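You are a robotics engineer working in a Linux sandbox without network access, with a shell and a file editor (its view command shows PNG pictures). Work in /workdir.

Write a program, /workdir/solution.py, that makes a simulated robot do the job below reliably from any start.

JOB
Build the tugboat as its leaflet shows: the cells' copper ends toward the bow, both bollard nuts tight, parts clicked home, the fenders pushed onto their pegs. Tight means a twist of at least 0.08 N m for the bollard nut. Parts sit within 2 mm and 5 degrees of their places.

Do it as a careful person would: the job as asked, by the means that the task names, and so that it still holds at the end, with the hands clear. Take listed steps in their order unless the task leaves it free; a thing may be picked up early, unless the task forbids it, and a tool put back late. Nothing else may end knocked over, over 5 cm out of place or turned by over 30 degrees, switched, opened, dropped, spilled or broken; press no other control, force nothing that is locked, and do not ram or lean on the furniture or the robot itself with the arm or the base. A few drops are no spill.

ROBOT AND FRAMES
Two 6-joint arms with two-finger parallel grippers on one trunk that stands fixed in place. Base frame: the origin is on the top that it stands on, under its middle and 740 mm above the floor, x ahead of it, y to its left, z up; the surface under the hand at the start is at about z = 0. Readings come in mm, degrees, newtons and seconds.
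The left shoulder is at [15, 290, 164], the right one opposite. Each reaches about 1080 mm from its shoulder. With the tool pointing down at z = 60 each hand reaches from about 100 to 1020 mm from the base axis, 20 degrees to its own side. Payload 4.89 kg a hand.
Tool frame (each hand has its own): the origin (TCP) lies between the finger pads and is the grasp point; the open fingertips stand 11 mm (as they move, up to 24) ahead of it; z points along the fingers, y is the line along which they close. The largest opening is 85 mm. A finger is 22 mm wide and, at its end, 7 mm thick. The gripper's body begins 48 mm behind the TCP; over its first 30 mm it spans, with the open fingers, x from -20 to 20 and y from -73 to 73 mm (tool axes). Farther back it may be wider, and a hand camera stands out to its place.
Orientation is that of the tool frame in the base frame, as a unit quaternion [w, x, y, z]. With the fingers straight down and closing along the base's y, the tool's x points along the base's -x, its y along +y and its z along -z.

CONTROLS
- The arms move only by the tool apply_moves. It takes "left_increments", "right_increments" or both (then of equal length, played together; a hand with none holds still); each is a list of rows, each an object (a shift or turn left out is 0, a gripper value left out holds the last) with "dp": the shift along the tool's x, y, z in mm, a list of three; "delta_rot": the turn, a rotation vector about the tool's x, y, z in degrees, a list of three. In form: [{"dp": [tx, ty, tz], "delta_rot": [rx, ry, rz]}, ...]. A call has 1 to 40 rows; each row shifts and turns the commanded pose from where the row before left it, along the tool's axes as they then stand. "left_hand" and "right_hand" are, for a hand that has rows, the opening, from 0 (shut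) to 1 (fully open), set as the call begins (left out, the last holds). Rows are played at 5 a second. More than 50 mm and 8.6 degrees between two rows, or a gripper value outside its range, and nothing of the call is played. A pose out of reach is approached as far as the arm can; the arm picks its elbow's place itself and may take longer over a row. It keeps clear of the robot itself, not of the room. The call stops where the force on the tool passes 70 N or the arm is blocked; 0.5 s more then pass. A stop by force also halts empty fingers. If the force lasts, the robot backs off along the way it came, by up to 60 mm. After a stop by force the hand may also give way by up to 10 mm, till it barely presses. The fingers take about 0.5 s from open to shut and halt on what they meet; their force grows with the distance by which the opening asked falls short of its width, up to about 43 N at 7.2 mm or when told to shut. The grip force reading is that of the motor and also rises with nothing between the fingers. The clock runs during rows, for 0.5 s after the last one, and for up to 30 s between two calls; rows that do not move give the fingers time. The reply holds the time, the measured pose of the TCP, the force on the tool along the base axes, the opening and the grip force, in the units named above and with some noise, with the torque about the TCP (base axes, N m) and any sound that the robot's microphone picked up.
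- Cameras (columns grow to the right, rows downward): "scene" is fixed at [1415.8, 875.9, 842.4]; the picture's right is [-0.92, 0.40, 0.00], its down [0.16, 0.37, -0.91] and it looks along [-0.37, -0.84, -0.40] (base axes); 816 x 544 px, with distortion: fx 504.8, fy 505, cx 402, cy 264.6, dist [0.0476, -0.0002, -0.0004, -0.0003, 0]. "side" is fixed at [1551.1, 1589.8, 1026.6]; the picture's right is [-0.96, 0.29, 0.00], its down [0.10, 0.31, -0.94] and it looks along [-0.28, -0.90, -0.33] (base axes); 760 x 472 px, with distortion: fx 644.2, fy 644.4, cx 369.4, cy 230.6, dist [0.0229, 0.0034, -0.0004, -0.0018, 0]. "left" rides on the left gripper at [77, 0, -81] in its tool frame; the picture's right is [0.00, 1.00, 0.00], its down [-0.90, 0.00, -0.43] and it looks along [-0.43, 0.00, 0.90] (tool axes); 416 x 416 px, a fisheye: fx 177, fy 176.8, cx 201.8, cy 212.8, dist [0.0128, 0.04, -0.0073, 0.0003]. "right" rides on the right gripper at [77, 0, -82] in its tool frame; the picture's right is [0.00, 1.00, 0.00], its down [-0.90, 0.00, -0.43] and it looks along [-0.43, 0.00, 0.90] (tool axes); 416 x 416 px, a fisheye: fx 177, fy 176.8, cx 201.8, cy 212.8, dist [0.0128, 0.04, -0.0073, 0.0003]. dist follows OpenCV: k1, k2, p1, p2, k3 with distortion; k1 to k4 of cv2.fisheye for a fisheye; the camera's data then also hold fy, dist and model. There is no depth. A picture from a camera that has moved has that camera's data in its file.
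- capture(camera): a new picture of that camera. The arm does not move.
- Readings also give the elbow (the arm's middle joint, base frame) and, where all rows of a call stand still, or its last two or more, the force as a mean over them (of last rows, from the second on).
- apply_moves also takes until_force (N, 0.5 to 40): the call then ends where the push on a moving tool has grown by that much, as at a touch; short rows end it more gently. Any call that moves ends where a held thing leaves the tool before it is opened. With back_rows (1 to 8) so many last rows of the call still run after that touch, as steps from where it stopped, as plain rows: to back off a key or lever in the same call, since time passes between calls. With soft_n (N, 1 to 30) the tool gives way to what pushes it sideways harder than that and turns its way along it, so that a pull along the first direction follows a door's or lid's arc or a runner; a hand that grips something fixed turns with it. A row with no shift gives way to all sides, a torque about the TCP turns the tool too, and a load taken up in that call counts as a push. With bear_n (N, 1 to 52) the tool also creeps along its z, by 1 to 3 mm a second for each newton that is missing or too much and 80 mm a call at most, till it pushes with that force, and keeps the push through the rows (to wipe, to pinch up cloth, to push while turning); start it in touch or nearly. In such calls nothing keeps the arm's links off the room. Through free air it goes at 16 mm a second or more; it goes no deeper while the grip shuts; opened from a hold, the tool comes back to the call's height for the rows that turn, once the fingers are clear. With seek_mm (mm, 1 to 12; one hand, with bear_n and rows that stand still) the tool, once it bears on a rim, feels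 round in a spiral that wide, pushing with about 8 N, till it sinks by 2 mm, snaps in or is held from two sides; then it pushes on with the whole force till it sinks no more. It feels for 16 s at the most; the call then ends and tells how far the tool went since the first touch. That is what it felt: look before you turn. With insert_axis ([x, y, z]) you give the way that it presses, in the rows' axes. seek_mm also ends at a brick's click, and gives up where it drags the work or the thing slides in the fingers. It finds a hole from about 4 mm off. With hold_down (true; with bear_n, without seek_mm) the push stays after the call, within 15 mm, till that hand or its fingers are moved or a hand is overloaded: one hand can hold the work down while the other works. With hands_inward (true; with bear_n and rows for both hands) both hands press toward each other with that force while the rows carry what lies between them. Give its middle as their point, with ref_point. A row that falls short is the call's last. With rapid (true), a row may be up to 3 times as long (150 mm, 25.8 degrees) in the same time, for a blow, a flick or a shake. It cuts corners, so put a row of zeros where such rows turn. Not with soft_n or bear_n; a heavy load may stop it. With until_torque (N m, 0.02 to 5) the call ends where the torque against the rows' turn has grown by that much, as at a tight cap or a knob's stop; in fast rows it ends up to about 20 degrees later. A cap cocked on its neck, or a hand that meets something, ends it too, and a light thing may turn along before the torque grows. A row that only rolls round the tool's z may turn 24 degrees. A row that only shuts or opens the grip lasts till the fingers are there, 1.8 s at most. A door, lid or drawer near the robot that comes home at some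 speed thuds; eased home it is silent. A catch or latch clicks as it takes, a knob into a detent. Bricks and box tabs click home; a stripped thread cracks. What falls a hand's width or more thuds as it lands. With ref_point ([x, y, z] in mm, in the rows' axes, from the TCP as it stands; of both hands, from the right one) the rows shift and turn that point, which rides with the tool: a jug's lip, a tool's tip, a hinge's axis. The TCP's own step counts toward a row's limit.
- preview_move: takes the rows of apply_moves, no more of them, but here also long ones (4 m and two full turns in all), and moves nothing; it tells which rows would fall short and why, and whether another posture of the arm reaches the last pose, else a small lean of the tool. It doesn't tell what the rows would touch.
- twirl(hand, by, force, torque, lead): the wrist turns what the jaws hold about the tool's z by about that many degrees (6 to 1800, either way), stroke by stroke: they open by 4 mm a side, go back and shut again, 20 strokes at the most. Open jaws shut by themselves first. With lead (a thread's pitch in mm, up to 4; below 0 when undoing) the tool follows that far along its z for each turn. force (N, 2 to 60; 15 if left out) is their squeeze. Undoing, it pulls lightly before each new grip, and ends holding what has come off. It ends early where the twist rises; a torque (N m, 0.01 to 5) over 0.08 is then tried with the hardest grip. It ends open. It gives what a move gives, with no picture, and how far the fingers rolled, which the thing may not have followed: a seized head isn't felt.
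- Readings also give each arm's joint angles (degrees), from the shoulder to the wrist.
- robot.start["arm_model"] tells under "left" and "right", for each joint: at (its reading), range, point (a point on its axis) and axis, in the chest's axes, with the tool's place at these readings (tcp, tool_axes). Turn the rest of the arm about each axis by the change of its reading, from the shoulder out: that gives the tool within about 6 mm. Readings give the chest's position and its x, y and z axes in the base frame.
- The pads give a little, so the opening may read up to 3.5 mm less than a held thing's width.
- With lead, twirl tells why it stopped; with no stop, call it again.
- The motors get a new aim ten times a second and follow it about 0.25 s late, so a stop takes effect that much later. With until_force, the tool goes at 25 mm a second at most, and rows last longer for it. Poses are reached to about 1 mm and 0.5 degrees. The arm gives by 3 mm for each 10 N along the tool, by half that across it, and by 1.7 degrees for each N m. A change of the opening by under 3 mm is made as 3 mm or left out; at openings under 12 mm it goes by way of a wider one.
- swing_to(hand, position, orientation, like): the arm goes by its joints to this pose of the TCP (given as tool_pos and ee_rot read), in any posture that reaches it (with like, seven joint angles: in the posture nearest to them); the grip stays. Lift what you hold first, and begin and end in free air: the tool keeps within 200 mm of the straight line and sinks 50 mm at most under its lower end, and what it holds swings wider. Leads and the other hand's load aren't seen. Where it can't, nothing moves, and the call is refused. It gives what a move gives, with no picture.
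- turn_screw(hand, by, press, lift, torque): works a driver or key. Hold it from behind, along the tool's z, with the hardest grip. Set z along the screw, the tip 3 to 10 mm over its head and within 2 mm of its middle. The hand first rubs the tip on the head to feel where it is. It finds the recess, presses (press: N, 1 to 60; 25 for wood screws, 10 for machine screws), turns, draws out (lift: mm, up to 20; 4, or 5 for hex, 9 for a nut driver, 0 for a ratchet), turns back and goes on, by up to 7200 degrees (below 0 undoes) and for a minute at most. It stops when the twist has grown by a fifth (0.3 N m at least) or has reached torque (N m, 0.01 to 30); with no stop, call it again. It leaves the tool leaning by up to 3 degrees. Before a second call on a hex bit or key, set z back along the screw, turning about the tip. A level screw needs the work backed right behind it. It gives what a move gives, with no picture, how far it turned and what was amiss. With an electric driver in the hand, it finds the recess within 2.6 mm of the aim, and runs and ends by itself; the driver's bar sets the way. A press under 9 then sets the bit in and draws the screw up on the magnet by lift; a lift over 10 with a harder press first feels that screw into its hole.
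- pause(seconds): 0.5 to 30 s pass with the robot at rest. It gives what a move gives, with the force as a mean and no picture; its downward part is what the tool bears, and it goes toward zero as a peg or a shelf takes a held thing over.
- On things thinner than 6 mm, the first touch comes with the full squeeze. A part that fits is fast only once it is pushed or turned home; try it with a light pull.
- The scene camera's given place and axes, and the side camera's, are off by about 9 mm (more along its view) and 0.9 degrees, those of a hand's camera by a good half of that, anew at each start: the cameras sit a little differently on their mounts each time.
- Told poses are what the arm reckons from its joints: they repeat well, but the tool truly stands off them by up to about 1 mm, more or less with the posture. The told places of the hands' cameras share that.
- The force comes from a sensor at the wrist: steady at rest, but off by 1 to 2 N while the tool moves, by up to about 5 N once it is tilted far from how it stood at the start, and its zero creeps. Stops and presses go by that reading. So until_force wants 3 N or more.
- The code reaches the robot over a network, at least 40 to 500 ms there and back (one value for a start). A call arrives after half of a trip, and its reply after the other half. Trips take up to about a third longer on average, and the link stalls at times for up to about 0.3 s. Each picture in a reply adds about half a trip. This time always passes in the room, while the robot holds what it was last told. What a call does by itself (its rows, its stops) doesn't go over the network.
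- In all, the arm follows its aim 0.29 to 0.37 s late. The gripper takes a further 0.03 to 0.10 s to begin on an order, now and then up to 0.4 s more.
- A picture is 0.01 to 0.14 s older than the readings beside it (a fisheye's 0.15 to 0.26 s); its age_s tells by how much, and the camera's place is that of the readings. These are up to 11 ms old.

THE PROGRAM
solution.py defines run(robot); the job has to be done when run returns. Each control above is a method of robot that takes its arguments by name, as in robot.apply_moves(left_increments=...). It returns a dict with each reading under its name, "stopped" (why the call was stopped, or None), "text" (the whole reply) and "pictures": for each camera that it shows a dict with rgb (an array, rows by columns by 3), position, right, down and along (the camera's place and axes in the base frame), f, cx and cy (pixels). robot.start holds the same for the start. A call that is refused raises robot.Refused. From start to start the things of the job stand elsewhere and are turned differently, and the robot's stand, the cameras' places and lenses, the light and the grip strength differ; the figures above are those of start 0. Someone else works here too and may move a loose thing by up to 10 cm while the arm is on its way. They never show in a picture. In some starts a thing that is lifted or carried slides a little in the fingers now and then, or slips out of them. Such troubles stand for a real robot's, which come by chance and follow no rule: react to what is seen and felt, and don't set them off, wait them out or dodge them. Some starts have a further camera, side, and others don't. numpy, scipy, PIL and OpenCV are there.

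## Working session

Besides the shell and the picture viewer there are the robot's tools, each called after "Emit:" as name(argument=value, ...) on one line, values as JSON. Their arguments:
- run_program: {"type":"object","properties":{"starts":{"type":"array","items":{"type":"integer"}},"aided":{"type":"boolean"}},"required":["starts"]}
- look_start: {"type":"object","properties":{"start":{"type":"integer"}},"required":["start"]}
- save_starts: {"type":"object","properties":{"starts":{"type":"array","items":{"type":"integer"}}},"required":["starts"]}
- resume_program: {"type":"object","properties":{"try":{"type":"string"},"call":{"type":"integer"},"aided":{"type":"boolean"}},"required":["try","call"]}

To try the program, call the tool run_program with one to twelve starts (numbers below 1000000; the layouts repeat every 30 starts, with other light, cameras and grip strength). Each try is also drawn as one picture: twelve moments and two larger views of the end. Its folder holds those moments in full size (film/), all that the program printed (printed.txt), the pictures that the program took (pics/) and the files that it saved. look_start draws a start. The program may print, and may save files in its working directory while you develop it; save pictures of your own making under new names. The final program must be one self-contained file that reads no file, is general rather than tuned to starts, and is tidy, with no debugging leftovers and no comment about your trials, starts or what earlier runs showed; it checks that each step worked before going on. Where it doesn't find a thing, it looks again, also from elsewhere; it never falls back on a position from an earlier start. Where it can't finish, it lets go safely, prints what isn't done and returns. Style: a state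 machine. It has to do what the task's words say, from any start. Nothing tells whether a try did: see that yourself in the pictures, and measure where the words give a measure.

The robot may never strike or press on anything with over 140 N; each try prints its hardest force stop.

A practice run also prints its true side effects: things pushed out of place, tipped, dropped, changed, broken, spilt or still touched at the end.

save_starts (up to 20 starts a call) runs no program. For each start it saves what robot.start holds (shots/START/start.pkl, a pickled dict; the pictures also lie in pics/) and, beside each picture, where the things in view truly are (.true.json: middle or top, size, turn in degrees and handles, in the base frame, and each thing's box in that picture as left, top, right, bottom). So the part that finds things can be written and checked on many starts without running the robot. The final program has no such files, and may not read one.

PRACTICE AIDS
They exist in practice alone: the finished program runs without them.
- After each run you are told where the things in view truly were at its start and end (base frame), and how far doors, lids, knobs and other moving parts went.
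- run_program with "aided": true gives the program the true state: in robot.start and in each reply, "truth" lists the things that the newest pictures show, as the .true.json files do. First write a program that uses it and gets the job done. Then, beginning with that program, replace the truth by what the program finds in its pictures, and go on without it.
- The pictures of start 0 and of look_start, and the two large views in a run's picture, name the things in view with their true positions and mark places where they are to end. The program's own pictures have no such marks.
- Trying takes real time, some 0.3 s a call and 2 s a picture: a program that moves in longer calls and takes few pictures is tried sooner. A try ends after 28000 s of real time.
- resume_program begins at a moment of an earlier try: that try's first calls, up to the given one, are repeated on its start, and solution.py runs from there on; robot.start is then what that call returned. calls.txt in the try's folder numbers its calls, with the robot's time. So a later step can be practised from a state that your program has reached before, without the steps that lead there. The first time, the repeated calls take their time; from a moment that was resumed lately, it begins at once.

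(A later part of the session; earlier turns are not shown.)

```bash
cd /workdir; cat src/00_head.py src/20_kit.py src/50_arm.py
```

```text
"""Build the kit tugboat as its leaflet shows.

The parts are found by fitting their shapes to pictures from the hand cameras. A state machine then
takes each part through look, pick, turn over where needed, seat and check, in the leaflet's order.
Lengths are in mm, angles in degrees, forces in N; poses are 4 x 4 matrices.
"""

import functools
import itertools
from collections import Counter
from dataclasses import dataclass, field

import cv2
import numpy as np
from scipy.optimize import least_squares
from scipy.spatial import ConvexHull
from scipy.spatial.distance import cdist
from scipy.spatial.transform import Rotation


# ---------------------------------------------------------------------------------------------
# The shapes of the hand and the kit. The boat's x points to the bow, its y to port.
# ---------------------------------------------------------------------------------------------

WIDEST = 85.0
MAT_TOP = 9.0
MAT_HALF = np.array([155.0, 320.0])
DECK_LINE = np.array([
    (-120, 3), (-118.5, 10), (-115.5, 19.7), (-110.5, 29), (-103.5, 36.4), (-94.5, 41.5),
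    (-83.5, 45.4), (-69.5, 47.4), (-50, 48), (30, 47.6), (50.5, 44.6), (65.5, 40.5), (80.5, 33.8),
    (95.5, 24.3), (107.5, 13.9), (114, 6.5), (116.5, 1.5)])
FLOOR, RIM, DECK_TOP = 6.0, 42.0, 46.0
STUDS = (94.0, -102.0)
PEGS, PEG_LEVEL, PEG_END = (15.0, -45.0), 27.0, 62.0


def tip_lead(opening):
    """How far the fingertips stand ahead of the TCP at an opening."""
    return np.sqrt(57.5 ** 2 - (opening / 2 - 5.7) ** 2) - 33


@functools.lru_cache(maxsize=None)
def gripper(opening, margin=0.0):
    """The hand in the tool's frame, at a whole number of mm of opening."""
    tip, pad, m = tip_lead(opening), opening / 2, margin
    finger = [(pad - m, tip + m), (pad + 7.5 + m, tip + m), (pad + 11.5 + m, tip - 10),
              (pad + 12 + m, tip - 38), (pad - m, tip - 38)]
    links = [(pad + 1 - m, tip - 38), (pad + 13 + m, tip - 36), (pad + 33 + m, tip - 45),
             (70, -94), (7, -94), (7, -76)]
    solids = [box(BLACK, both(21 + m), both(38 + m), (-104, -48 + m)),
              rod(BLACK, 39 + m, (-205, -96)),
              box(BLACK, (-55, -28), both(19), (-122, -80))]
    for side in (1, -1):
        solids += [prism(BLACK, np.array(finger) * (side, 1), *both(11 + m), axis=0),
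                   prism(BLACK, np.array(links) * (side, 1), *both(20 + m), axis=0)]
    if not margin:
        camera = [(36, -128), (36, -116), (62, -92), (86, -81), (102, -107), (76, -120)]
        solids.append(prism(BLACK, camera, -16, 16, axis=1))
    return Shape(solids, 4.0)


def deck_outline(stern=0.0, bow=0.0, side=0.0):
    """The boat's outline, drawn in by so much at its stern, bow and sides."""
    x, y = np.vstack([DECK_LINE, DECK_LINE[::-1] * (1, -1)]).T
    return np.column_stack([x * (1 - np.where(x < 0, stern, bow) / 120), y * (1 - side / 48)])


def wall(paint, loops, shown):
    """A closed wall through loops of (outline, level); the first so many loops show as edges."""
    loops = [np.insert(outline, 2, level, axis=1) for outline, level in loops]
    pieces = [[loop[[k - 1, k]] for loop in loops] for k in range(len(loops[0]))]
    return [Solid(paint, np.vstack(piece), piece[:shown]) for piece in pieces]


def hull_solids(decked):
    outer, inner, floor = deck_outline(), deck_outline(4, 6, 4), deck_outline(10.6, 10.6, 8.1)
    solids = [rod(STEEL, 2.5, (RIM, 58), (x, 0)) for x in STUDS]
    solids += [rod(BLUE, 5, span, (x, PEG_LEVEL), axis=1)
               for x in PEGS for span in ((44, PEG_END), (-PEG_END, -44))]
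    if decked:
        corners = [np.insert(outer, 2, RIM, axis=1), np.insert(floor, 2, 0, axis=1)]
        return solids + [Solid(BLUE, np.vstack(corners))]
    solids += wall(BLUE, [(outer, RIM), (inner, RIM), (floor, FLOOR + 0.1),
                          ((outer + 2 * floor) / 3, FLOOR)], 3)
    solids += [Solid(BLUE, prism(BLUE, floor, 0, FLOOR).corners)]
    solids += [rod(BLUE, 5, (FLOOR, RIM), (x, 0)) for x in STUDS]
    for x in (34, 66):
        rings = [circle((x, 0), radius, 12) for radius in (10.6, 13.1)]
        solids += wall(BLUE, [(ring, level) for level in (13, FLOOR) for ring in rings], 2)
    solids += [box(BLUE, x, y, (FLOOR, 16.5)) for x, y in (
        ((-83.3, -81), both(13)), ((-55.3, -53), both(13)),
        ((-83.3, -53), (10.7, 13)), ((-83.3, -53), (-13, -10.7)))]
    solids += [box(BLACK, x, both(26), (FLOOR, top))
               for x, top in (((-46.6, -43.9), 22.8), ((-43.9, 7.6), 12.2), ((7.6, 10.7), 22.8))]
    return solids + [box(ANY, (x - 2.4, x + 2.4), (y - 1.5, y + 1.5), (12.2, 18.8))
                     for x in (-37, 1) for y in (-24, -6, 6, 24)]


def mat_shape():
    """The mat, seen from the middle of its top, with the rests that are fixed on it."""
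    solids = [box(MAT, *map(both, MAT_HALF), (-MAT_TOP, 0)),
              box(GREY, (-122, -48), (-276, -176), (0, 4)),
              box(GREY, (5, 75), (-268, -232), (0, 4)),
              rod(GREY, 14, (0, 4), (65, 268)), rod(GREY, 8, (4, 13.5), (65, 268)),
              rod(ANY, 3.5, (4, 13.6), (65, 268)),
              box(GREY, (84, 96), both(51), (0, 3))]
    solids += [box(GREY, x, (-276, -176), (4, 10)) for x in ((-122, -115.5), (-102.5, -67.5), (-54.5, -48))]
    solids += [Solid(GREY, box(GREY, (-122, -48), y, (4, 10)).corners)
               for y in ((-276, -270.5), (-241.5, -210.5), (-181.5, -176))]
    solids += [box(GREY, (x - 1.3, x + 1.3), (-268, -232), (4, 6.5)) for x in (9, 26, 54, 71)]
    solids += [box(GREY, (60, 120), (y - 4, y + 4), (0, 10)) for y in (-55, 55)]
    return Shape(solids, 5.0)


def octagon(a, b, cut):
    quarter = np.array([(a, b - cut), (a - cut, b)])
    half = np.vstack([quarter, quarter[::-1] * (-1, 1)])
    return np.vstack([half, -half])


@dataclass(eq=False)
class Kind:
    """A sort of part.

    Its z is up on the boat; a round one is the same all round that axis. `downs` are the directions
    of its frame that may point down where it lies. A grip is a point between the fingers, the axis
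    along which they close and the width there. `twins` are the turns that leave it the same.
    """
    name: str
    shape: Shape
    downs: list
    grips: list = ()
    round: bool = False
    twins: tuple = ()

    @property
    def sure(self):
        """The least share of the best possible rating that shows such a part. Bare steel shows poorly."""
        return 0.18 if STEEL in self.shape.paints else 0.33


UPRIGHT, UPENDED = (0, 0, -1), (0, 0, 1)
OVER, ABOUT = turn(EX, 180), turn(EZ, 180)

HULL = Kind("hull", Shape(hull_solids(False), 3.0), [UPRIGHT])
BENCHTOP = Kind("bench", Shape([
    Solid(BENCH, box(BENCH, (-700, 0), both(600), (-2, 0)).corners, [np.array([(0, -600, 0), (0, 600, 0)])]),
    Solid(WOOD, box(WOOD, (0, 200), both(600), (-2, -0.5)).corners)], 12.0), [UPRIGHT])
WORKMAT = Kind("mat", mat_shape(), [UPRIGHT])
LEAFLET = Kind("leaflet", Shape([prism(WHITE, [(0, 8), (-150.5, 265), (-153.5, 263), (-3, 6)], -210, 210, axis=1)],
                                10.0), [UPRIGHT])
SLUG = Kind("slug", Shape([rod(STEEL, 10, both(11))]), [UPRIGHT, (1, 0, 0)],
            [(0 * EZ, EY, 20), (6 * EZ, EY, 20), (0 * EZ, EZ, 22)], True, (OVER,))
CELL = Kind("cell", Shape([rod(GREEN, 7, (-25, 11)), rod(COPPER, 7, (11, 24)), rod(ANY, 2.5, (24, 25))]),
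            [(1, 0, 0)], [(0 * EZ, EY, 14), (0 * EZ, EZ, 50)], True)
MOTOR = Kind("motor", Shape([
    rod(RED, 3.1, (-18, -10), axis=0), rod(ANY, 1, (-10, -6), axis=0),
    prism(STEEL, octagon(10, 8, 2), -6, 13.6, axis=0),
    prism(CREAM, octagon(9.5, 7.5, 1), 13.6, 18, axis=0)], 2.0),
    [UPRIGHT, (0, 1, 0), (1, 0, 0)],
    [((4, 0, 4), EY, 20), ((4, 0, 0), EY, 20), ((0, 0, 0), EX, 36), ((4, 0, 0), EZ, 16)], twins=(OVER,))
DECK = Kind("deck", Shape([
    prism(TAN, deck_outline(), 0, 4, smooth=True), box(TAN, (-26, 50), both(24), (4, 14)),
    box(TAN, (-64, -52), both(8), (4, 8))] + [rod(ANY, 3, (-0.1, 4.1), (x, 0)) for x in STUDS], 3.5),
    [UPRIGHT], [((-2, 0, 12), EY, 48)])
NUT = Kind("nut", Shape([cone(BLACK, (9.05, 8), (7, 8.3)), rod(BLACK, 9.05, (-3.8, 7)), rod(BLACK, 6.6, (-8.4, -3.8)),
                         rod(ANY, 2.5, (-8.5, -4))], 2.0),
           [UPRIGHT, UPENDED, (1, 0, -0.05)], [(3 * EZ, EY, 19), (-EZ, EY, 19), (0 * EZ, EZ, 17)], True)
WINCH = Kind("winch", Shape([
    box(GREEN, both(10), both(15), (-12.5, -4)), rod(TAN, 6.4, both(12), (0, 4), axis=1),
    box(GREEN, both(8.7), (12, 15), (-4, 12.5)), box(GREEN, both(8.7), (-15, -12), (-4, 12.5)),
    box(ANY, both(6.5), both(8.5), (-12.6, -12))], 2.0),
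    [UPRIGHT, (1, 0, 0.07), UPENDED, (0, 1, 0)], [(0 * EZ, EY, 30), (-7 * EZ, EX, 20)], twins=(ABOUT,))
CABIN = Kind("cabin", Shape([
    box(WHITE, both(42), both(28), (-20, 10)), box(WHITE, (4, 34), both(17), (10, 15)),
    rod(WHITE, 7.5, (10, 20), (-25, 0))]
    + [rod(BLACK, 5, both(28.2), (x, -1.5), axis=1) for x in (-24, 0, 24)], 3.0),
    [UPRIGHT, (0, 1, 0), (0, -1, 0)], [(0 * EZ, EY, 56)])
STACK = Kind("smokestack", Shape([rod(YELLOW, 13, (-22, 16)), rod(YELLOW, 7.6, (16, 22)), rod(ANY, 8, (-22.1, -20))]),
             [UPRIGHT, (1, 0, 0)], [(0 * EZ, EY, 26), (8 * EZ, EY, 26), (0 * EZ, EZ, 44)], True)
WHEELHOUSE = Kind("wheelhouse", Shape([
    box(WHITE, both(19), both(21), (-17, 13)), box(WHITE, both(10), both(10), (13, 17)),
    box(BLACK, (-4, 14), both(21.2), (-1.5, 10.5))]
    + [box(BLACK, (18, 19.2), (y - 4.8, y + 4.8), (-1.5, 10.5)) for y in (-12, 0, 12)]),
    [UPRIGHT, (0, 1, 0), (0, -1, 0), (1, 0, 0), (-1, 0, 0)], [(2 * EZ, EY, 42), (2 * EZ, EX, 38)])
RING = Kind("stack ring", Shape([rod(BLACK, 13.3, both(5.5)), rod(ANY, 8, both(5.6))], 2.0),
            [UPRIGHT, (1, 0, 0)], [(2 * EZ, EY, 27), (0 * EZ, EZ, 11)], True, (OVER,))
ROOF = Kind("roof", Shape([box(RED, both(23.8), both(23.8), (0, 9)), rod(RED, 6.1, (9, 17)),
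                           rod(ANY, 3.3, (9, 17.1))]),
            [UPRIGHT, (0.45, 0, 1)], [(7 * EZ, EY, 48)], twins=tuple(turn(EZ, 90 * k) for k in (1, 2, 3)))
MAST = Kind("mast", Shape([rod(WHITE, 3, (-33, -7)), rod(YELLOW, 7, both(7)), rod(WHITE, 2, (7, 22.8))], 2.0),
            [(1, 0, -0.15), (1, 0, 0)], [(0 * EZ, EY, 14), (-5 * EZ, EZ, 56)], True)
FENDER = Kind("fender", Shape([rod(BLACK, 13.9, both(3.5)), rod(ANY, 5.4, both(5.5))]
                             + [cone(BLACK, (13.9, 11), (3.5 * side, 5.4 * side)) for side in (1, -1)], 2.0),
              [(1, 0, 0), UPRIGHT], [(0 * EZ, EY, 28), (0 * EZ, EZ, 11)], True, (OVER,))
ALIKE = ((DECK,), (CABIN,), (ROOF,), (STACK,), (WHEELHOUSE,), (CELL, WINCH), (MAST,),
         (FENDER, RING, NUT, MOTOR, SLUG))
RACK = [shift(x, y, 18) @ turn(EY, 90) for x in (-109, -61) for y in (-256, -196)]


@dataclass(eq=False)
class Seat:
    """A place on the boat: how deep the part goes in, how far the tool may lean, which way it goes."""
    name: str
    kind: Kind
    pose: np.ndarray
    entry: float
    lean: float = 10.0
    way: np.ndarray = field(default_factory=lambda: -EZ)


SEATS = [
    Seat("forward slug", SLUG, shift(66, 0, 17), 7),
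    Seat("aft slug", SLUG, shift(34, 0, 17), 7),
    Seat("port cell", CELL, shift(-18.5, 15, 19) @ turn(EY, 90), 11),
    Seat("starboard cell", CELL, shift(-18.5, -15, 19) @ turn(EY, 90), 11),
    Seat("motor", MOTOR, shift(-74, 0, 19.7), 5),
    Seat("deck", DECK, shift(0, 0, RIM), 16),
    *(Seat(f"{end} nut", NUT, shift(x, 0, 54.5), 11, 3) for end, x in zip(("bow", "stern"), STUDS)),
    Seat("winch", WINCH, shift(-58, 0, 58.5), 4),
    Seat("cabin", CABIN, shift(12, 0, 66), 10),
    Seat("smokestack", STACK, shift(-13, 0, 98), 10),
    Seat("wheelhouse", WHEELHOUSE, shift(31, 0, 93), 5),
    Seat("stack ring", RING, shift(-13, 0, 119.5), 6),
    Seat("roof", ROOF, shift(31, 0, 106), 4),
    Seat("mast", MAST, shift(31, 0, 148.5), 8, 55),
    *(Seat(f"{end} {side} fender", FENDER, shift(x, sign * 53.5, PEG_LEVEL) @ turn(EX, 90), 14, 30, -sign * EY)
      for side, sign in (("starboard", -1), ("port", 1)) for end, x in zip(("forward", "aft"), PEGS))]


def boat_with(seats):
    """The boat with these seats filled."""
    decked = any(seat.kind is DECK for seat in seats)
    shown = [seat for seat in seats if not (decked and seat.kind in (SLUG, CELL, MOTOR))]
    parts = [solid.moved(seat.pose) for seat in shown for solid in seat.kind.shape.solids]
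    return Kind("boat", Shape(hull_solids(decked) + parts, 3.0), [UPRIGHT])

# ---------------------------------------------------------------------------------------------
# The arms
# ---------------------------------------------------------------------------------------------

UPPER_ARM, FOREARM, WRIST_LINK, WRIST_BACK, SIDESTEP = 425.0, 392.0, 100.0, 242.0, 134.0
GIVE = 0.27
DOWN = turn(EY, 180)
HAND_BALLS = np.array([(0, 0, -190, 42), (0, 0, -150, 42), (0, 0, -110, 45), (75, 0, -102, 28),
                       (-40, 0, -100, 27), (0, 40, -75, 36), (0, -40, -75, 36), (0, 0, -10, 40)], float)


class Trouble(Exception):
    """A step did not go as it should."""


class Slipped(Trouble):
    """A hand has lost what it held."""


class Strayed(Trouble):
    """The boat is not where it was."""


def stance(point, yaw, tilt=0.0, seen_at=(0, 0, 0)):
    """A pose of the tool that has a point at a place of its own frame. Tilt lowers the camera."""
    return shift(*point) @ turn(EZ, yaw) @ turn(EY, -tilt) @ DOWN @ shift(*-np.array(seen_at, float))


def slant(tool):
    return angle(tool[:3, 2], -EZ)


def way_in(tool):
    """The steepest way down that keeps to the plane of the pads."""
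    return unit(tool[2, 1] * tool[:3, 1] - EZ)


def gap(shape, pose, others, limit):
    """How far a placed shape is from other (shape, pose) pairs, if that is under the limit."""
    least, corners = limit, carry(pose, shape.corners)
    low, high = corners.min(0) - limit, corners.max(0) + limit
    for other, place in others:
        theirs = carry(place, other.corners)
        if (theirs.min(0) < high).all() and (theirs.max(0) > low).all():
            points = carry(inverse(pose) @ place, other.cloud)
            near = ((points > shape.corners.min(0) - limit) & (points < shape.corners.max(0) + limit)).all(1)
            least = min(least, shape.distance(points[near]).min(initial=limit))
            near = ((corners > theirs.min(0) - limit) & (corners < theirs.max(0) + limit)).all(1)
            least = min(least, other.distance(carry(inverse(place), corners[near])).min(initial=limit))
    return least


class Hand:
    """One arm with its gripper and camera, and its latest readings."""

    def __init__(self, name, side, start):
        self.name, self.side, self.camera = name, side, Camera()
        self.base = np.add(start["arm_model"][name]["point"][0], start["chest position"])
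        self.load = self.grasp = None
        self.read(start)

    def read(self, reply):
        w, *xyz = reply[f"{self.name}_ee_rot"]
        self.pose = shift(*reply[f"{self.name}_tool_pos"])
        self.pose[:3, :3] = Rotation.from_quat([*xyz, w]).as_matrix()
        self.opening = reply[f"{self.name}_grip_width"]
        self.force = np.array(reply[f"{self.name}_contact_force"])

    def posture(self, tool, spare=8.0):
        """The wrist's roll and balls that cover the arm at a pose, or None where it has no reach to spare."""
        wrist = tool[:3, 3] - WRIST_BACK * tool[:3, 2] - self.base
        if np.hypot(*wrist[:2]) < 2 * SIDESTEP:
            return None
        swing = np.arctan2(wrist[1], wrist[0]) + self.side * np.arcsin(SIDESTEP / np.hypot(*wrist[:2]))
        ahead, left = np.array([np.cos(swing), np.sin(swing), 0]), np.array([-np.sin(swing), np.cos(swing), 0])
        link = np.cross(tool[:3, 2], left)
        knuckle = wrist - WRIST_LINK * unit(link)
        reach = np.hypot(knuckle @ ahead, knuckle[2])
        if np.linalg.norm(link) < 0.45 or not 200 < reach < UPPER_ARM + FOREARM - spare:
            return None
        lift = np.arctan2(knuckle[2], knuckle @ ahead) + np.arccos(
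            (reach ** 2 + UPPER_ARM ** 2 - FOREARM ** 2) / (2 * reach * UPPER_ARM))
        elbow, inward = UPPER_ARM * (np.cos(lift) * ahead + np.sin(lift) * EZ), -self.side * SIDESTEP * left
        limbs = ((0.7 * inward, 1.18 * inward, 66, 3), (1.03 * inward, 1.03 * inward + elbow, 66, 18),
                 (1.1 * inward + elbow, elbow, 58, 3), (elbow, knuckle - inward, 40, 10),
                 (knuckle - 1.1 * inward, knuckle + 0.1 * inward, 48, 5),
                 (1.1 * knuckle - 0.1 * wrist, 1.1 * wrist - 0.1 * knuckle, 47, 4))
        balls = [np.linspace([*(self.base + a), r], [*(self.base + b), r], n) for a, b, r, n in limbs]
        balls.append(np.column_stack([carry(tool, HAND_BALLS[:, :3]), HAND_BALLS[:, 3]]))
        return heading([-tool[:3, 0] @ link, -tool[:3, 1] @ link]), np.concatenate(balls)

    def line(self, start, goal, step, turning=8.0):
        """Poses on the straight way between two, rolled the way that the wrist's range allows."""
        swing = unit(np.cross(start[:3, 2], goal[:3, 2])) * angle(start[:3, 2], goal[:3, 2])
        twist = spin(inverse(turn(swing, 1) @ start) @ goal)[2]

        def at(share):
            pose = turn(swing, share) @ start @ turn(EZ, twist * share)
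            pose[:3, 3] = start[:3, 3] + share * (goal - start)[:3, 3]
            return pose

        rolls = [posture[0] for posture in map(self.posture, map(at, np.linspace(0, 1, 5))) if posture]
        if rolls:
            twist += np.unwrap(rolls, period=360)[-1] - rolls[-1]
        count = max(np.linalg.norm((goal - start)[:3, 3]) / step, np.hypot(np.linalg.norm(swing), twist) / turning)
        return [at(share) for share in np.linspace(0, 1, int(count) + 2)[1:]]


class Body:
    """The robot's moves, and the room that they need."""

    def __init__(self, robot):
        self.robot = robot
        self.left, self.right = Hand("left", 1, robot.start), Hand("right", -1, robot.start)
        self.hands = self.left, self.right
        self.clicked = False

    def other(self, hand):
        return self.right if hand is self.left else self.left

    def note(self, reply):
        for hand in self.hands:
            hand.read(reply)
        self.clicked |= any(sound in str(reply.get("heard")) for sound in ("snap", "click"))
        for hand in self.hands:
            if hand.load and ("left the tool" in (reply["stopped"] or "") or hand.opening < 0.7 * hand.grasp.width):
                raise Slipped(f"the {hand.load.kind.name} slipped out of the fingers")
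        return reply["stopped"]

    def play(self, hand, path, opening=None, **options):
        """Lead a hand through poses. Returns why it was stopped, or None."""
        steps = [inverse(a) @ b for a, b in zip([hand.pose] + path, path)]
        rows = [{"dp": np.round(s[:3, 3], 4).tolist(), "delta_rot": np.round(spin(s), 4).tolist()} for s in steps]
        if opening is not None:
            options[f"{hand.name}_hand"] = float(np.clip(opening / WIDEST, 0, 1))
        for first in range(0, len(rows), 40):
            options[f"{hand.name}_increments"] = rows[first:first + 40]
            stopped = self.note(self.robot.apply_moves(**options))
            if stopped:
                return stopped
        return None

    def still(self, hand, rows=1, opening=None, **options):
        return self.play(hand, [hand.pose] * rows, opening, **options)

    def go(self, hand, path, opening=None):
        stopped = self.play(hand, path + path[-1:], opening)
        if stopped or np.linalg.norm((hand.pose - path[-1])[:3, 3]) > 20:
            raise Trouble(stopped or f"the {hand.name} hand fell short")

    def settle(self, hand, goal, within=0.3):
        """Get to a nearby pose as exactly as the arm can."""
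        for _ in range(4):
            if np.linalg.norm((hand.pose - goal)[:3, 3]) < within and abs(spin(inverse(goal) @ hand.pose)).max() < 0.7 * within:
                break
            self.go(hand, hand.line(hand.pose, goal, 15))

    def lift(self, hand, by):
        """Draw a hand straight up, also from where it bears on something."""
        goal = raised(hand.pose, by)
        for _ in range(2):
            if goal[2, 3] - hand.pose[2, 3] > 3:
                self.play(hand, hand.line(hand.pose, goal, 8) + [goal])

    def feel(self, hand, goal, force=4.0):
        """Go slowly toward a pose. Returns whether something was met on the way."""
        return bool(self.play(hand, hand.line(hand.pose, goal, 4, 2), until_force=force))

    def bear(self, hand, way, force, **options):
        """Push a way with a force."""
        axis = np.round(way @ hand.pose[:3, :3], 4).tolist()
        return self.still(hand, 12, bear_n=force, insert_axis=axis, **options)

    def ease(self, hand, way, zero):
        """Take a push off again, so that the arm doesn't spring when the fingers open."""
        for _ in range(3):
            push = (zero - hand.force) @ way
            if push > 6:
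                goal = shift(*-GIVE * push * way) @ hand.pose
                self.play(hand, hand.line(hand.pose, goal, 4) + [goal])

    def snap(self, hand):
        picture = self.robot.capture(camera=hand.name)["pictures"][hand.name]
        return View(picture, hand.camera, hand.pose, hand.opening)
```

```bash
cd /workdir; cat src/60_shop.py src/70_plan.py
```

```text
# ---------------------------------------------------------------------------------------------
# What is known to be on the bench, and getting about over it
# ---------------------------------------------------------------------------------------------

CRUISE, FARTHEST_ACROSS = 62.0, 270.0
LENS = (77, 0, -81)


def from_board(points):
    """How far points of the leaflet's frame are from its board."""
    local = carry(turn(EY, 30), points - (-77.5, 0, 135))
    return np.linalg.norm(np.maximum(np.abs(local) - (3, 210, 150), 0), axis=1)


class Shop(Body):
    """The robot among the things that it has seen."""

    def __init__(self, robot):
        super().__init__(robot)
        self.boat = None
        self.fixtures = {}
        self.loose = []

    def others(self, *without):
        things = [self.boat, *self.fixtures.values(), *self.loose]
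        return [thing.placed for thing in things if thing and thing not in without]

    def arm_gap(self, hand, tool, caution=1.0, slid=0.0):
        """How far the arm, but for the fingers, keeps from the leaflet slid so far. Minus infinity out of reach."""
        posture = hand.posture(tool, 10 + 35 * caution)
        if posture is None or abs(posture[0]) > 175 - 10 * caution or hand.side * tool[1, 3] < -FARTHEST_ACROSS:
            return -np.inf
        if LEAFLET not in self.fixtures:
            return np.inf
        centres, radii = posture[1][:, :3], posture[1][:, 3]
        arm = slice(-len(HAND_BALLS))
        by_boat = np.linalg.norm((centres - self.boat.pose[:3, 3])[:, :2], axis=1) < 120
        if (centres[:, 2] - radii < np.where(by_boat, self.boat.kind.shape.corners[:, 2].max() + 25, 60))[arm].any():
            return -np.inf
        return (from_board(carry(inverse(self.fixtures[LEAFLET].pose), centres) - slid * EY) - radii)[:-1].min()

    def apart(self, hand, tool, theirs):
        """How far the arms keep from each other with their tools at these poses."""
        postures = hand.posture(tool), self.other(hand).posture(theirs)
        if None in postures:
            return np.inf
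        (_, a), (_, b) = postures
        return (cdist(a[:, :3], b[:, :3]) - a[:, 3:] - b[:, 3]).min()

    def free_way(self, hand, start, goal, opening):
        """The corners of a way up, across and down to a pose, or None. A part is carried as low as can be."""
        shapes = [(gripper(round(opening)), np.eye(4))] + ([hand.load.placed] if hand.load else [])
        floor, others = CRUISE * (np.linalg.norm((goal - start)[:2, 3]) > 70 and not hand.load), self.others()
        allowed = min(5.0, *(self.arm_gap(hand, tool, 0) - 3 for tool in (start, goal)))

        def clear(tool):
            return (self.arm_gap(hand, tool, 0.1) > allowed and self.apart(hand, tool, self.other(hand).pose) > 8
                    and all(carry(tool @ place, shape.corners)[:, 2].min() > floor
                            and gap(shape, tool @ place, others, 14) > 12 for shape, place in shapes))

        for level in min(start[2, 3], goal[2, 3]) + np.arange(0, 450, 15):
            up, over = (raised(pose, max(level - pose[2, 3], 0)) for pose in (start, goal))
            if clear(up) and clear(over) and all(map(clear, hand.line(up, over, 30))):
                return [up, over, goal]
        return None

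    def travel(self, hand, goal, opening=None):
        """Go to a pose by a free way, if need be by way of the hand's own side of the bench."""
        wide = hand.opening if opening is None else opening
        ways = [self.free_way(hand, hand.pose, goal, wide)]
        if None in ways:
            via = stance((470, hand.side * 220, 300), 0)
            ways = [self.free_way(hand, hand.pose, via, wide), self.free_way(hand, via, goal, wide)]
        if None in ways:
            raise Trouble(f"no free way for the {hand.name} hand")
        step = 30 if hand.load else 45
        for up, over, end in ways:
            if up[2, 3] > hand.pose[2, 3] + 1:
                self.go(hand, hand.line(hand.pose, up, step))
            down = [over] + hand.line(over, end, step) if over[2, 3] > end[2, 3] + 1 else []
            self.go(hand, hand.line(hand.pose, over, step) + down, opening)

    def home(self, hand, slid=0.0):
        """The arm's room and the pose as far to its own side as the leaflet allows, also when slid so far."""
        homes = [stance((x, hand.side * y, z), 0) for x, y, z in (
            (480, 500, 300), (500, 440, 380), (520, 390, 460), (540, 350, 520), (520, 310, 540))]
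        rooms = [min(self.arm_gap(hand, home), self.arm_gap(hand, home, slid=slid), 25) for home in homes]
        return max(rooms), homes[np.argmax(rooms)]

    def park(self, hand, slid=0.0):
        _, home = self.home(hand, slid)
        if np.linalg.norm((hand.pose - home)[:3, 3]) > 10:
            self.travel(hand, home)

    def vantage(self, hand, point, tool, others):
        """A pose to look at a point from: the one given, or that leant or raised to where there is room."""
        leans = [turn(EZ, 0)] + [turn(axis, by) for by in (10, 20, 30)
                                 for axis in (-EY, hand.side * EX, unit(hand.side * EX - EY))]
        for height, lean in itertools.product((0, 30, 70), leans):
            leant = shift(*point + height * EZ) @ lean @ shift(*-point) @ tool
            eye = carry(leant, LENS)
            if self.arm_gap(hand, leant) > 10 and gap(gripper(WIDEST), leant, self.others(), 14) > 12 and (
                    sight(eye, unit(point - eye)[None], others)[0][0] > np.linalg.norm(point - eye) - 8):
                return leant
        return None

    def look(self, hand, aims, past=()):
        """Pictures from such poses as there is room for, with a free sight past some things.

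        An aim holds the arguments of stance.
        """
        self.park(self.other(hand))
        views = []
        for aim in aims:
            tool = self.vantage(hand, np.array(aim[0], float), stance(*aim), past)
            if tool is not None:
                self.travel(hand, tool, WIDEST)
                views.append(self.snap(hand))
        return views

# ---------------------------------------------------------------------------------------------
# Choosing how to hold a part
# ---------------------------------------------------------------------------------------------

STEEPEST = 56.0
DETOUR, TURN_OVER = 14.0, 40.0
OPEN_TO_LEAVE = 6


@dataclass(eq=False)
class Grasp:
    """The tool's pose in a part's frame, the fingers' width on it and before, and its riskiness."""
    tool: np.ndarray
    width: int
    opening: int
    cost: float = 0.0


@functools.lru_cache(maxsize=None)
def grasps(kind):
    found = []
    for (point, axis, width), sign in itertools.product(kind.grips, (1, -1)):
        frame, across = shift(*point), np.roll(axis, 1)
        frame[:3, :3] = np.column_stack([np.cross(sign * axis, across), sign * axis, across])
        by_ends = kind.round and axis is EZ
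        for degrees in np.arange(0, 15 if by_ends else 360, 7.5):
            turned = frame @ turn(EY, degrees)
            for depth, aside, spare in itertools.product((3, 4.5, 7, 11), (0, 4, -4, 7, -7), (12, 6)):
                cost = 10 / depth + 0.04 * aside ** 2 + 0.5 * (12 - spare) + 3 * by_ends
                found.append(Grasp(turned @ shift(aside, 0, depth - tip_lead(width)), width, width + spare, cost))
    return found


def leaning(poses, options, most=STEEPEST):
    """The cost of the tool's lean, for each pose of a part and each grasp."""
    upward = np.array(poses)[:, 2, :3] @ np.array([grasp.tool[:3, 2] for grasp in options]).T
    degrees = np.degrees(np.arccos(np.clip(-upward, -1, 1)))
    return np.where(degrees <= most, 0.05 * degrees + 0.0015 * degrees ** 2, np.inf)


def lowest(poses, options):
    """How high the lowest fingertip corner stands, for each pose of a part and each grasp."""
    tips = np.array([[(x, y * (grasp.width / 2 + 4), tip_lead(grasp.width), 1) for x in (-11, 11) for y in (-1, 1)]
                     for grasp in options])
    return np.einsum("pi,gij,gkj->pgk", np.array(poses)[:, 2], [grasp.tool for grasp in options], tips, optimize=True).min(2)


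def lack(room):
    """The cost of having so little room."""
    return np.where(room > -0.5, 1.5 * np.maximum(3 - room, 0) ** 2, np.inf)


def fall(rests, options):
    """From how high a part has to be let go for the fingers to keep off the mat, and the cost."""
    height = np.maximum(3 - lowest(rests, options), 0)
    return height, np.where(height < 7.5, height, np.inf) + leaning(rests, options)


def detours(seat):
    """Each way to lay a part down, with the cost of the turns that it then still needs."""
    ups = [guise[2, :3] for guise in guises(seat.kind, seat.pose)]
    rests = [resting(seat.kind, down, 0) for down in seat.kind.downs]
    return [(DETOUR + TURN_OVER * round(min(angle(rest[2, :3], up) for up in ups) / 90), guises(seat.kind, rest))
            for rest in rests]


def outlook(seat, pose, floor):
    """For each grasp of a lying part, the least costs of taking it so, of then seating it and of laying it down."""
    options, poses = grasps(seat.kind), guises(seat.kind, pose)
    picks = (leaning(poses, options) + lack(lowest(poses, options) - floor)).min(0)
    direct = leaning(guises(seat.kind, seat.pose), options, seat.lean).min(0)
    later = np.min([cost + fall(rests, options)[1].min(0) for cost, rests in detours(seat)], axis=0)
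    return picks + [grasp.cost for grasp in options], direct, later


def sequels(seat, rest):
    """A few unlike grasps that best get a part on from the way that it lies."""
    picks, *onward = outlook(seat, rest, 0)
    costs, found = picks + np.minimum(*onward), {}
    for index in np.argsort(costs)[:np.count_nonzero(costs < costs.min() + 12)]:
        grasp = grasps(seat.kind)[index]
        found.setdefault(tuple(np.round(2 * grasp.tool[:3, :3]).ravel()), grasp)
    return list(found.values())[:4]


def squeeze(tool, width, opening, way, others):
    """The cost of the room that the hand lacks at a pose and on its way there."""
    room = min(3.0, carry(tool, gripper(width).corners)[:, 2].min())
    for wide, back in ((width, 0), (opening, 0), (opening, 12), (opening, 35)):
        if room > -0.5:
            room = min(room, gap(gripper(wide), shift(*-back * way) @ tool, others, 3))
    return float(lack(room))


class Planner(Shop):
    """Weighs hands, grasps and places against each other."""

    def __init__(self, robot):
        super().__init__(robot)
        self.shunned, self.known_backings = [], {}

    def strain(self, hand, tool):
        """The cost of a pose to an arm. Poses like one that led to trouble cost more."""
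        room = self.arm_gap(hand, tool)
        if room < 4:
            return np.inf
        failures = sum(who is hand and np.linalg.norm((tool - old)[:3, 3]) < 30
                       and np.linalg.norm(spin(inverse(old) @ tool)) < 25 for who, old in self.shunned)
        across = -hand.side * tool[1, 3]
        return max(0.0, 15 - room) + 0.004 * max(0.0, across) + 0.05 * max(0.0, across - 200) + 8 * failures

    def easiest(self, hand, grasp, poses, limit, hindrance, most=STEEPEST):
        """Of some poses of a part, the one at which a hand holds it most easily, with the cost."""
        leans, best = leaning(poses, [grasp], most)[:, 0], (np.inf, None)
        tools = [pose @ grasp.tool for pose in poses]
        costs = [lean + self.strain(hand, tool) if lean < limit else np.inf for lean, tool in zip(leans, tools)]
        for index in np.argsort(costs, kind="stable"):
            if costs[index] >= min(limit, best[0]) - 0.05:
                break
            cost = costs[index] + hindrance(poses[index], tools[index])
            if cost < min(limit, best[0]):
                best = cost, poses[index]
        return best

    def picking(self, hand, grasp, part, limit):
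        others = self.others(part)

        def hindrance(pose, tool):
            if gap(gripper(grasp.opening), tool, [part.placed], 2) < 1.5:
                return np.inf
            return squeeze(tool, grasp.width, grasp.opening, way_in(tool), others) + 12 * abs(tool[2, 1])

        return self.easiest(hand, grasp, guises(part.kind, part.pose), limit, hindrance)

    def seating(self, hand, grasp, seat, others, limit):
        way = self.boat.pose[:3, :3] @ seat.way

        def hindrance(pose, tool):
            cost = squeeze(tool, grasp.width, grasp.width + OPEN_TO_LEAVE, way, others)
            return cost + self.backing(hand, tool, seat)[0] if seat.kind is FENDER and cost < limit else cost

        return self.easiest(hand, grasp, guises(seat.kind, self.boat.pose @ seat.pose), limit, hindrance, seat.lean)

    def backings(self, helper, seat):
        """The poses in which a hand's shut fingers back the peg opposite a fender's, with their costs."""
        key = helper, seat, self.boat.pose.tobytes(), self.fixtures[LEAFLET].pose.tobytes()
        if key not in self.known_backings:
            peg = self.boat.pose @ shift(*seat.pose[:3, 3] * (1, 0, 1) + (PEG_END + 1) * seat.way - EZ)
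            tips = gripper(0).corners[gripper(0).corners[:, 2] > tip_lead(0) - 11]
            found = self.known_backings[key] = []
            for tilt, lean, roll in itertools.product((5, 15, 25), (-20, 0, 20, 40), (0, 90, 180, 270)):
                tool = turn(EY, helper.side * lean) @ stance((0, 0, 0), heading(-seat.way), tilt) @ turn(EZ, roll)
                out = carry(tool, tips) @ seat.way
                pose = peg @ tool @ shift(*-tips[out < out.min() + 0.3].mean(0))
                cost = self.strain(helper, pose) + 0.02 * (tilt + abs(lean))
                if cost < np.inf and gap(gripper(0), pose, self.others(*self.loose), 1) > 0:
                    found.append((cost + float(lack(gap(gripper(0), raised(pose, 25), self.others(), 3))), pose))
            found.sort(key=lambda backing: backing[0])
        return self.known_backings[key]

    def backing(self, hand, tool, seat):
        """The best pose for the other hand to back the boat in while a fender is pushed on, with its cost."""
        best = np.inf, None
        for cost, pose in self.backings(self.other(hand), seat):
            if cost < best[0]:
                room = min(self.apart(hand, tool, pose), self.apart(hand, raised(tool, 30), pose))
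                cost += 0.5 * max(0.0, 25 - room)
                best = (cost, pose) if room > 8 and cost < best[0] else best
        return best

    def free_spots(self, hand, near, others):
        """The roomiest places on the mat that a hand gets to easily."""
        ticks = [np.arange(-half - 6, half + 9, 6) for half in MAT_HALF]
        points = carry(self.fixtures[WORKMAT].pose, list(itertools.product(*ticks, [0.0])))
        free = np.abs(ground(points, others)[0] - MAT_TOP) < 0.7
        room = 6 * cv2.distanceTransform(free.reshape(len(ticks[0]), -1).astype(np.uint8), cv2.DIST_L2, 5).ravel()
        merit, spots = np.minimum(room, 60) - 0.04 * np.linalg.norm(points - near, axis=1), []
        merit[room < 20] = -np.inf
        while len(spots) < 4 and merit.max() > -np.inf:
            spot = points[merit.argmax()]
            merit[np.linalg.norm(points - spot, axis=1) < 45] = -np.inf
            if self.strain(hand, stance(spot + 30 * EZ, 0)) < 1:
                spots.append(spot)
        return spots

    def retaking(self, part, options):
        """The cost of taking a part that has been laid down, with the easiest of some grasps."""
        least = TURN_OVER - DETOUR
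        for grasp, hand in itertools.product(options, self.hands):
            least = min(least, self.picking(hand, grasp, part, least)[0])
        return least

    def laying(self, hand, grasp, seat, spots, others, limit, foresee=False):
        """The best place and way to lay a part down, so as to take it anew."""
        def hindrance(pose, tool):
            if gap(seat.kind.shape, raised(pose, 6), others, 5) < 4.5 or abs(tool[2, 1]) > 0.2:
                return np.inf
            cost = squeeze(tool, grasp.width, grasp.width + OPEN_TO_LEAVE, -EZ, others)
            if foresee and cost < np.inf:
                cost += self.retaking(Thing(seat.kind, raised(pose, -height)), options)
            return cost

        best = np.inf, None
        for cost, rests in sorted(detours(seat), key=lambda detour: detour[0]):
            heights, costs = (column[:, 0] for column in fall(rests, [grasp]))
            height, rest = heights[costs.argmin()], rests[costs.argmin()]
            options = sequels(seat, rest) if foresee else []
            for rank, spot in enumerate(spots):
                extra = cost + height + 0.3 * rank
                if cost + costs.min() + 0.3 * rank < min(limit, best[0]):
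                    poses = [shift(*spot + height * EZ) @ turn(EZ, yaw) @ rest for yaw in range(0, 360, 30)]
                    own, pose = self.easiest(hand, grasp, poses, min(limit, best[0]) - extra, hindrance)
                    best = best if pose is None else (extra + own, pose)
        return best

    def choose_grasp(self, part, seat):
        """The hand, the grasp and the part's matching pose that get it to its seat most easily, or None."""
        options, others = grasps(part.kind), self.others(part)
        around = part.middle + np.insert(circle((0, 0), 12, 8), 2, 0, axis=1)
        floor = min(carry(part.pose, part.kind.shape.corners)[:, 2].min(), ground(around, others)[0].min())
        picks, direct, later = outlook(seat, part.pose, floor)
        spots = {hand: self.free_spots(hand, part.middle, others) for hand in self.hands}
        hands = sorted(self.hands, key=lambda hand: -hand.side * part.middle[1])
        bounds, best, plan = np.concatenate([picks + direct, picks + later]), 150.0, None
        for index in np.argsort(bounds):
            if bounds[index] > best - 0.3:
                break
            grasp, onward = options[index % len(options)], bounds[index] - picks[index % len(options)]
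            for hand in hands:
                cost, pose = self.picking(hand, grasp, part, best - grasp.cost - onward)
                left = best - grasp.cost - cost
                if pose is not None:
                    cost += grasp.cost + (self.seating(hand, grasp, seat, others, left) if index < len(options) else
                                          self.laying(hand, grasp, seat, spots[hand], others, left))[0]
                if cost < best:
                    best, plan = cost, (hand, grasp, pose)
        return plan

    def way_out(self, part):
        """The level direction away from what stands closest to a part, or else toward the mat's middle."""
        shape, ticks = part.kind.shape, np.linspace(-1, 1, 31) * (part.kind.shape.radius + 25)
        points = part.middle + list(itertools.product(ticks, ticks, [0.0]))
        walls = points[ground(points, self.others(part))[0] > carry(part.pose, shape.corners)[:, 2].min() + 3]
        weights = (3 + np.maximum(shape.distance(carry(inverse(part.pose), walls)), 0)) ** -3.0
        inward = unit(self.fixtures[WORKMAT].pose[:3, 3] - part.middle)
        return unit((weights @ unit(part.middle - walls) + 1e-3 * inward) * (1, 1, 0))

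    def nudging(self, part):
        """The hand, the pose and the stroke with which shut fingers get a part clear of what hems it in.

        They push it from behind or, where there is no room for that, roll it by its top.
        """
        shape, others, out = part.kind.shape, self.others(part), heading(self.way_out(part))
        top = np.append(part.middle[:2], ground(part.middle[None], [part.placed])[0])
        best, plan = np.inf, None
        for swerve in (0, -40, 40, -80, 80):
            frame = shift(*top) @ turn(EZ, out + swerve)
            if gap(shape, shift(*12 * frame[:3, 0] + 2 * EZ) @ part.pose, others, 2) < 0 and swerve:
                continue
            x, y, z = carry(inverse(frame) @ part.pose, shape.cloud).T
            tries = [(-sink, roll, x[(abs(y) < 13) & (z > -sink - 1)].min() - half, sink, 22)
                     for roll, half in ((0, 13), (90, 10), (180, 13), (270, 10)) for sink in (6, 3.5)]
            tries += [(12, roll, -back, 4, 14 + 2 * back) for roll in (0, 180) for back in (4, 0, -3) if not swerve]
            for hand, tilt, (cost, roll, start, sink, stroke) in itertools.product(self.hands, (0, -15, 15), tries):
                tool = frame @ stance((start, 0, -sink), roll, tilt, (0, 0, tip_lead(0)))
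                cost += 0.3 * abs(swerve) + 0.2 * (abs(tilt) - stroke) + self.strain(hand, tool)
                for share in (0, 1):
                    if cost < best:
                        cost += lack(gap(gripper(0), shift(*share * stroke * frame[:3, 0]) @ tool, others, 3))
                if cost < best:
                    best, plan = cost, (hand, tool, stroke * frame[:3, 0])
        if plan is None:
            raise Trouble(f"no way to take the {part.kind.name}")
        return plan
```

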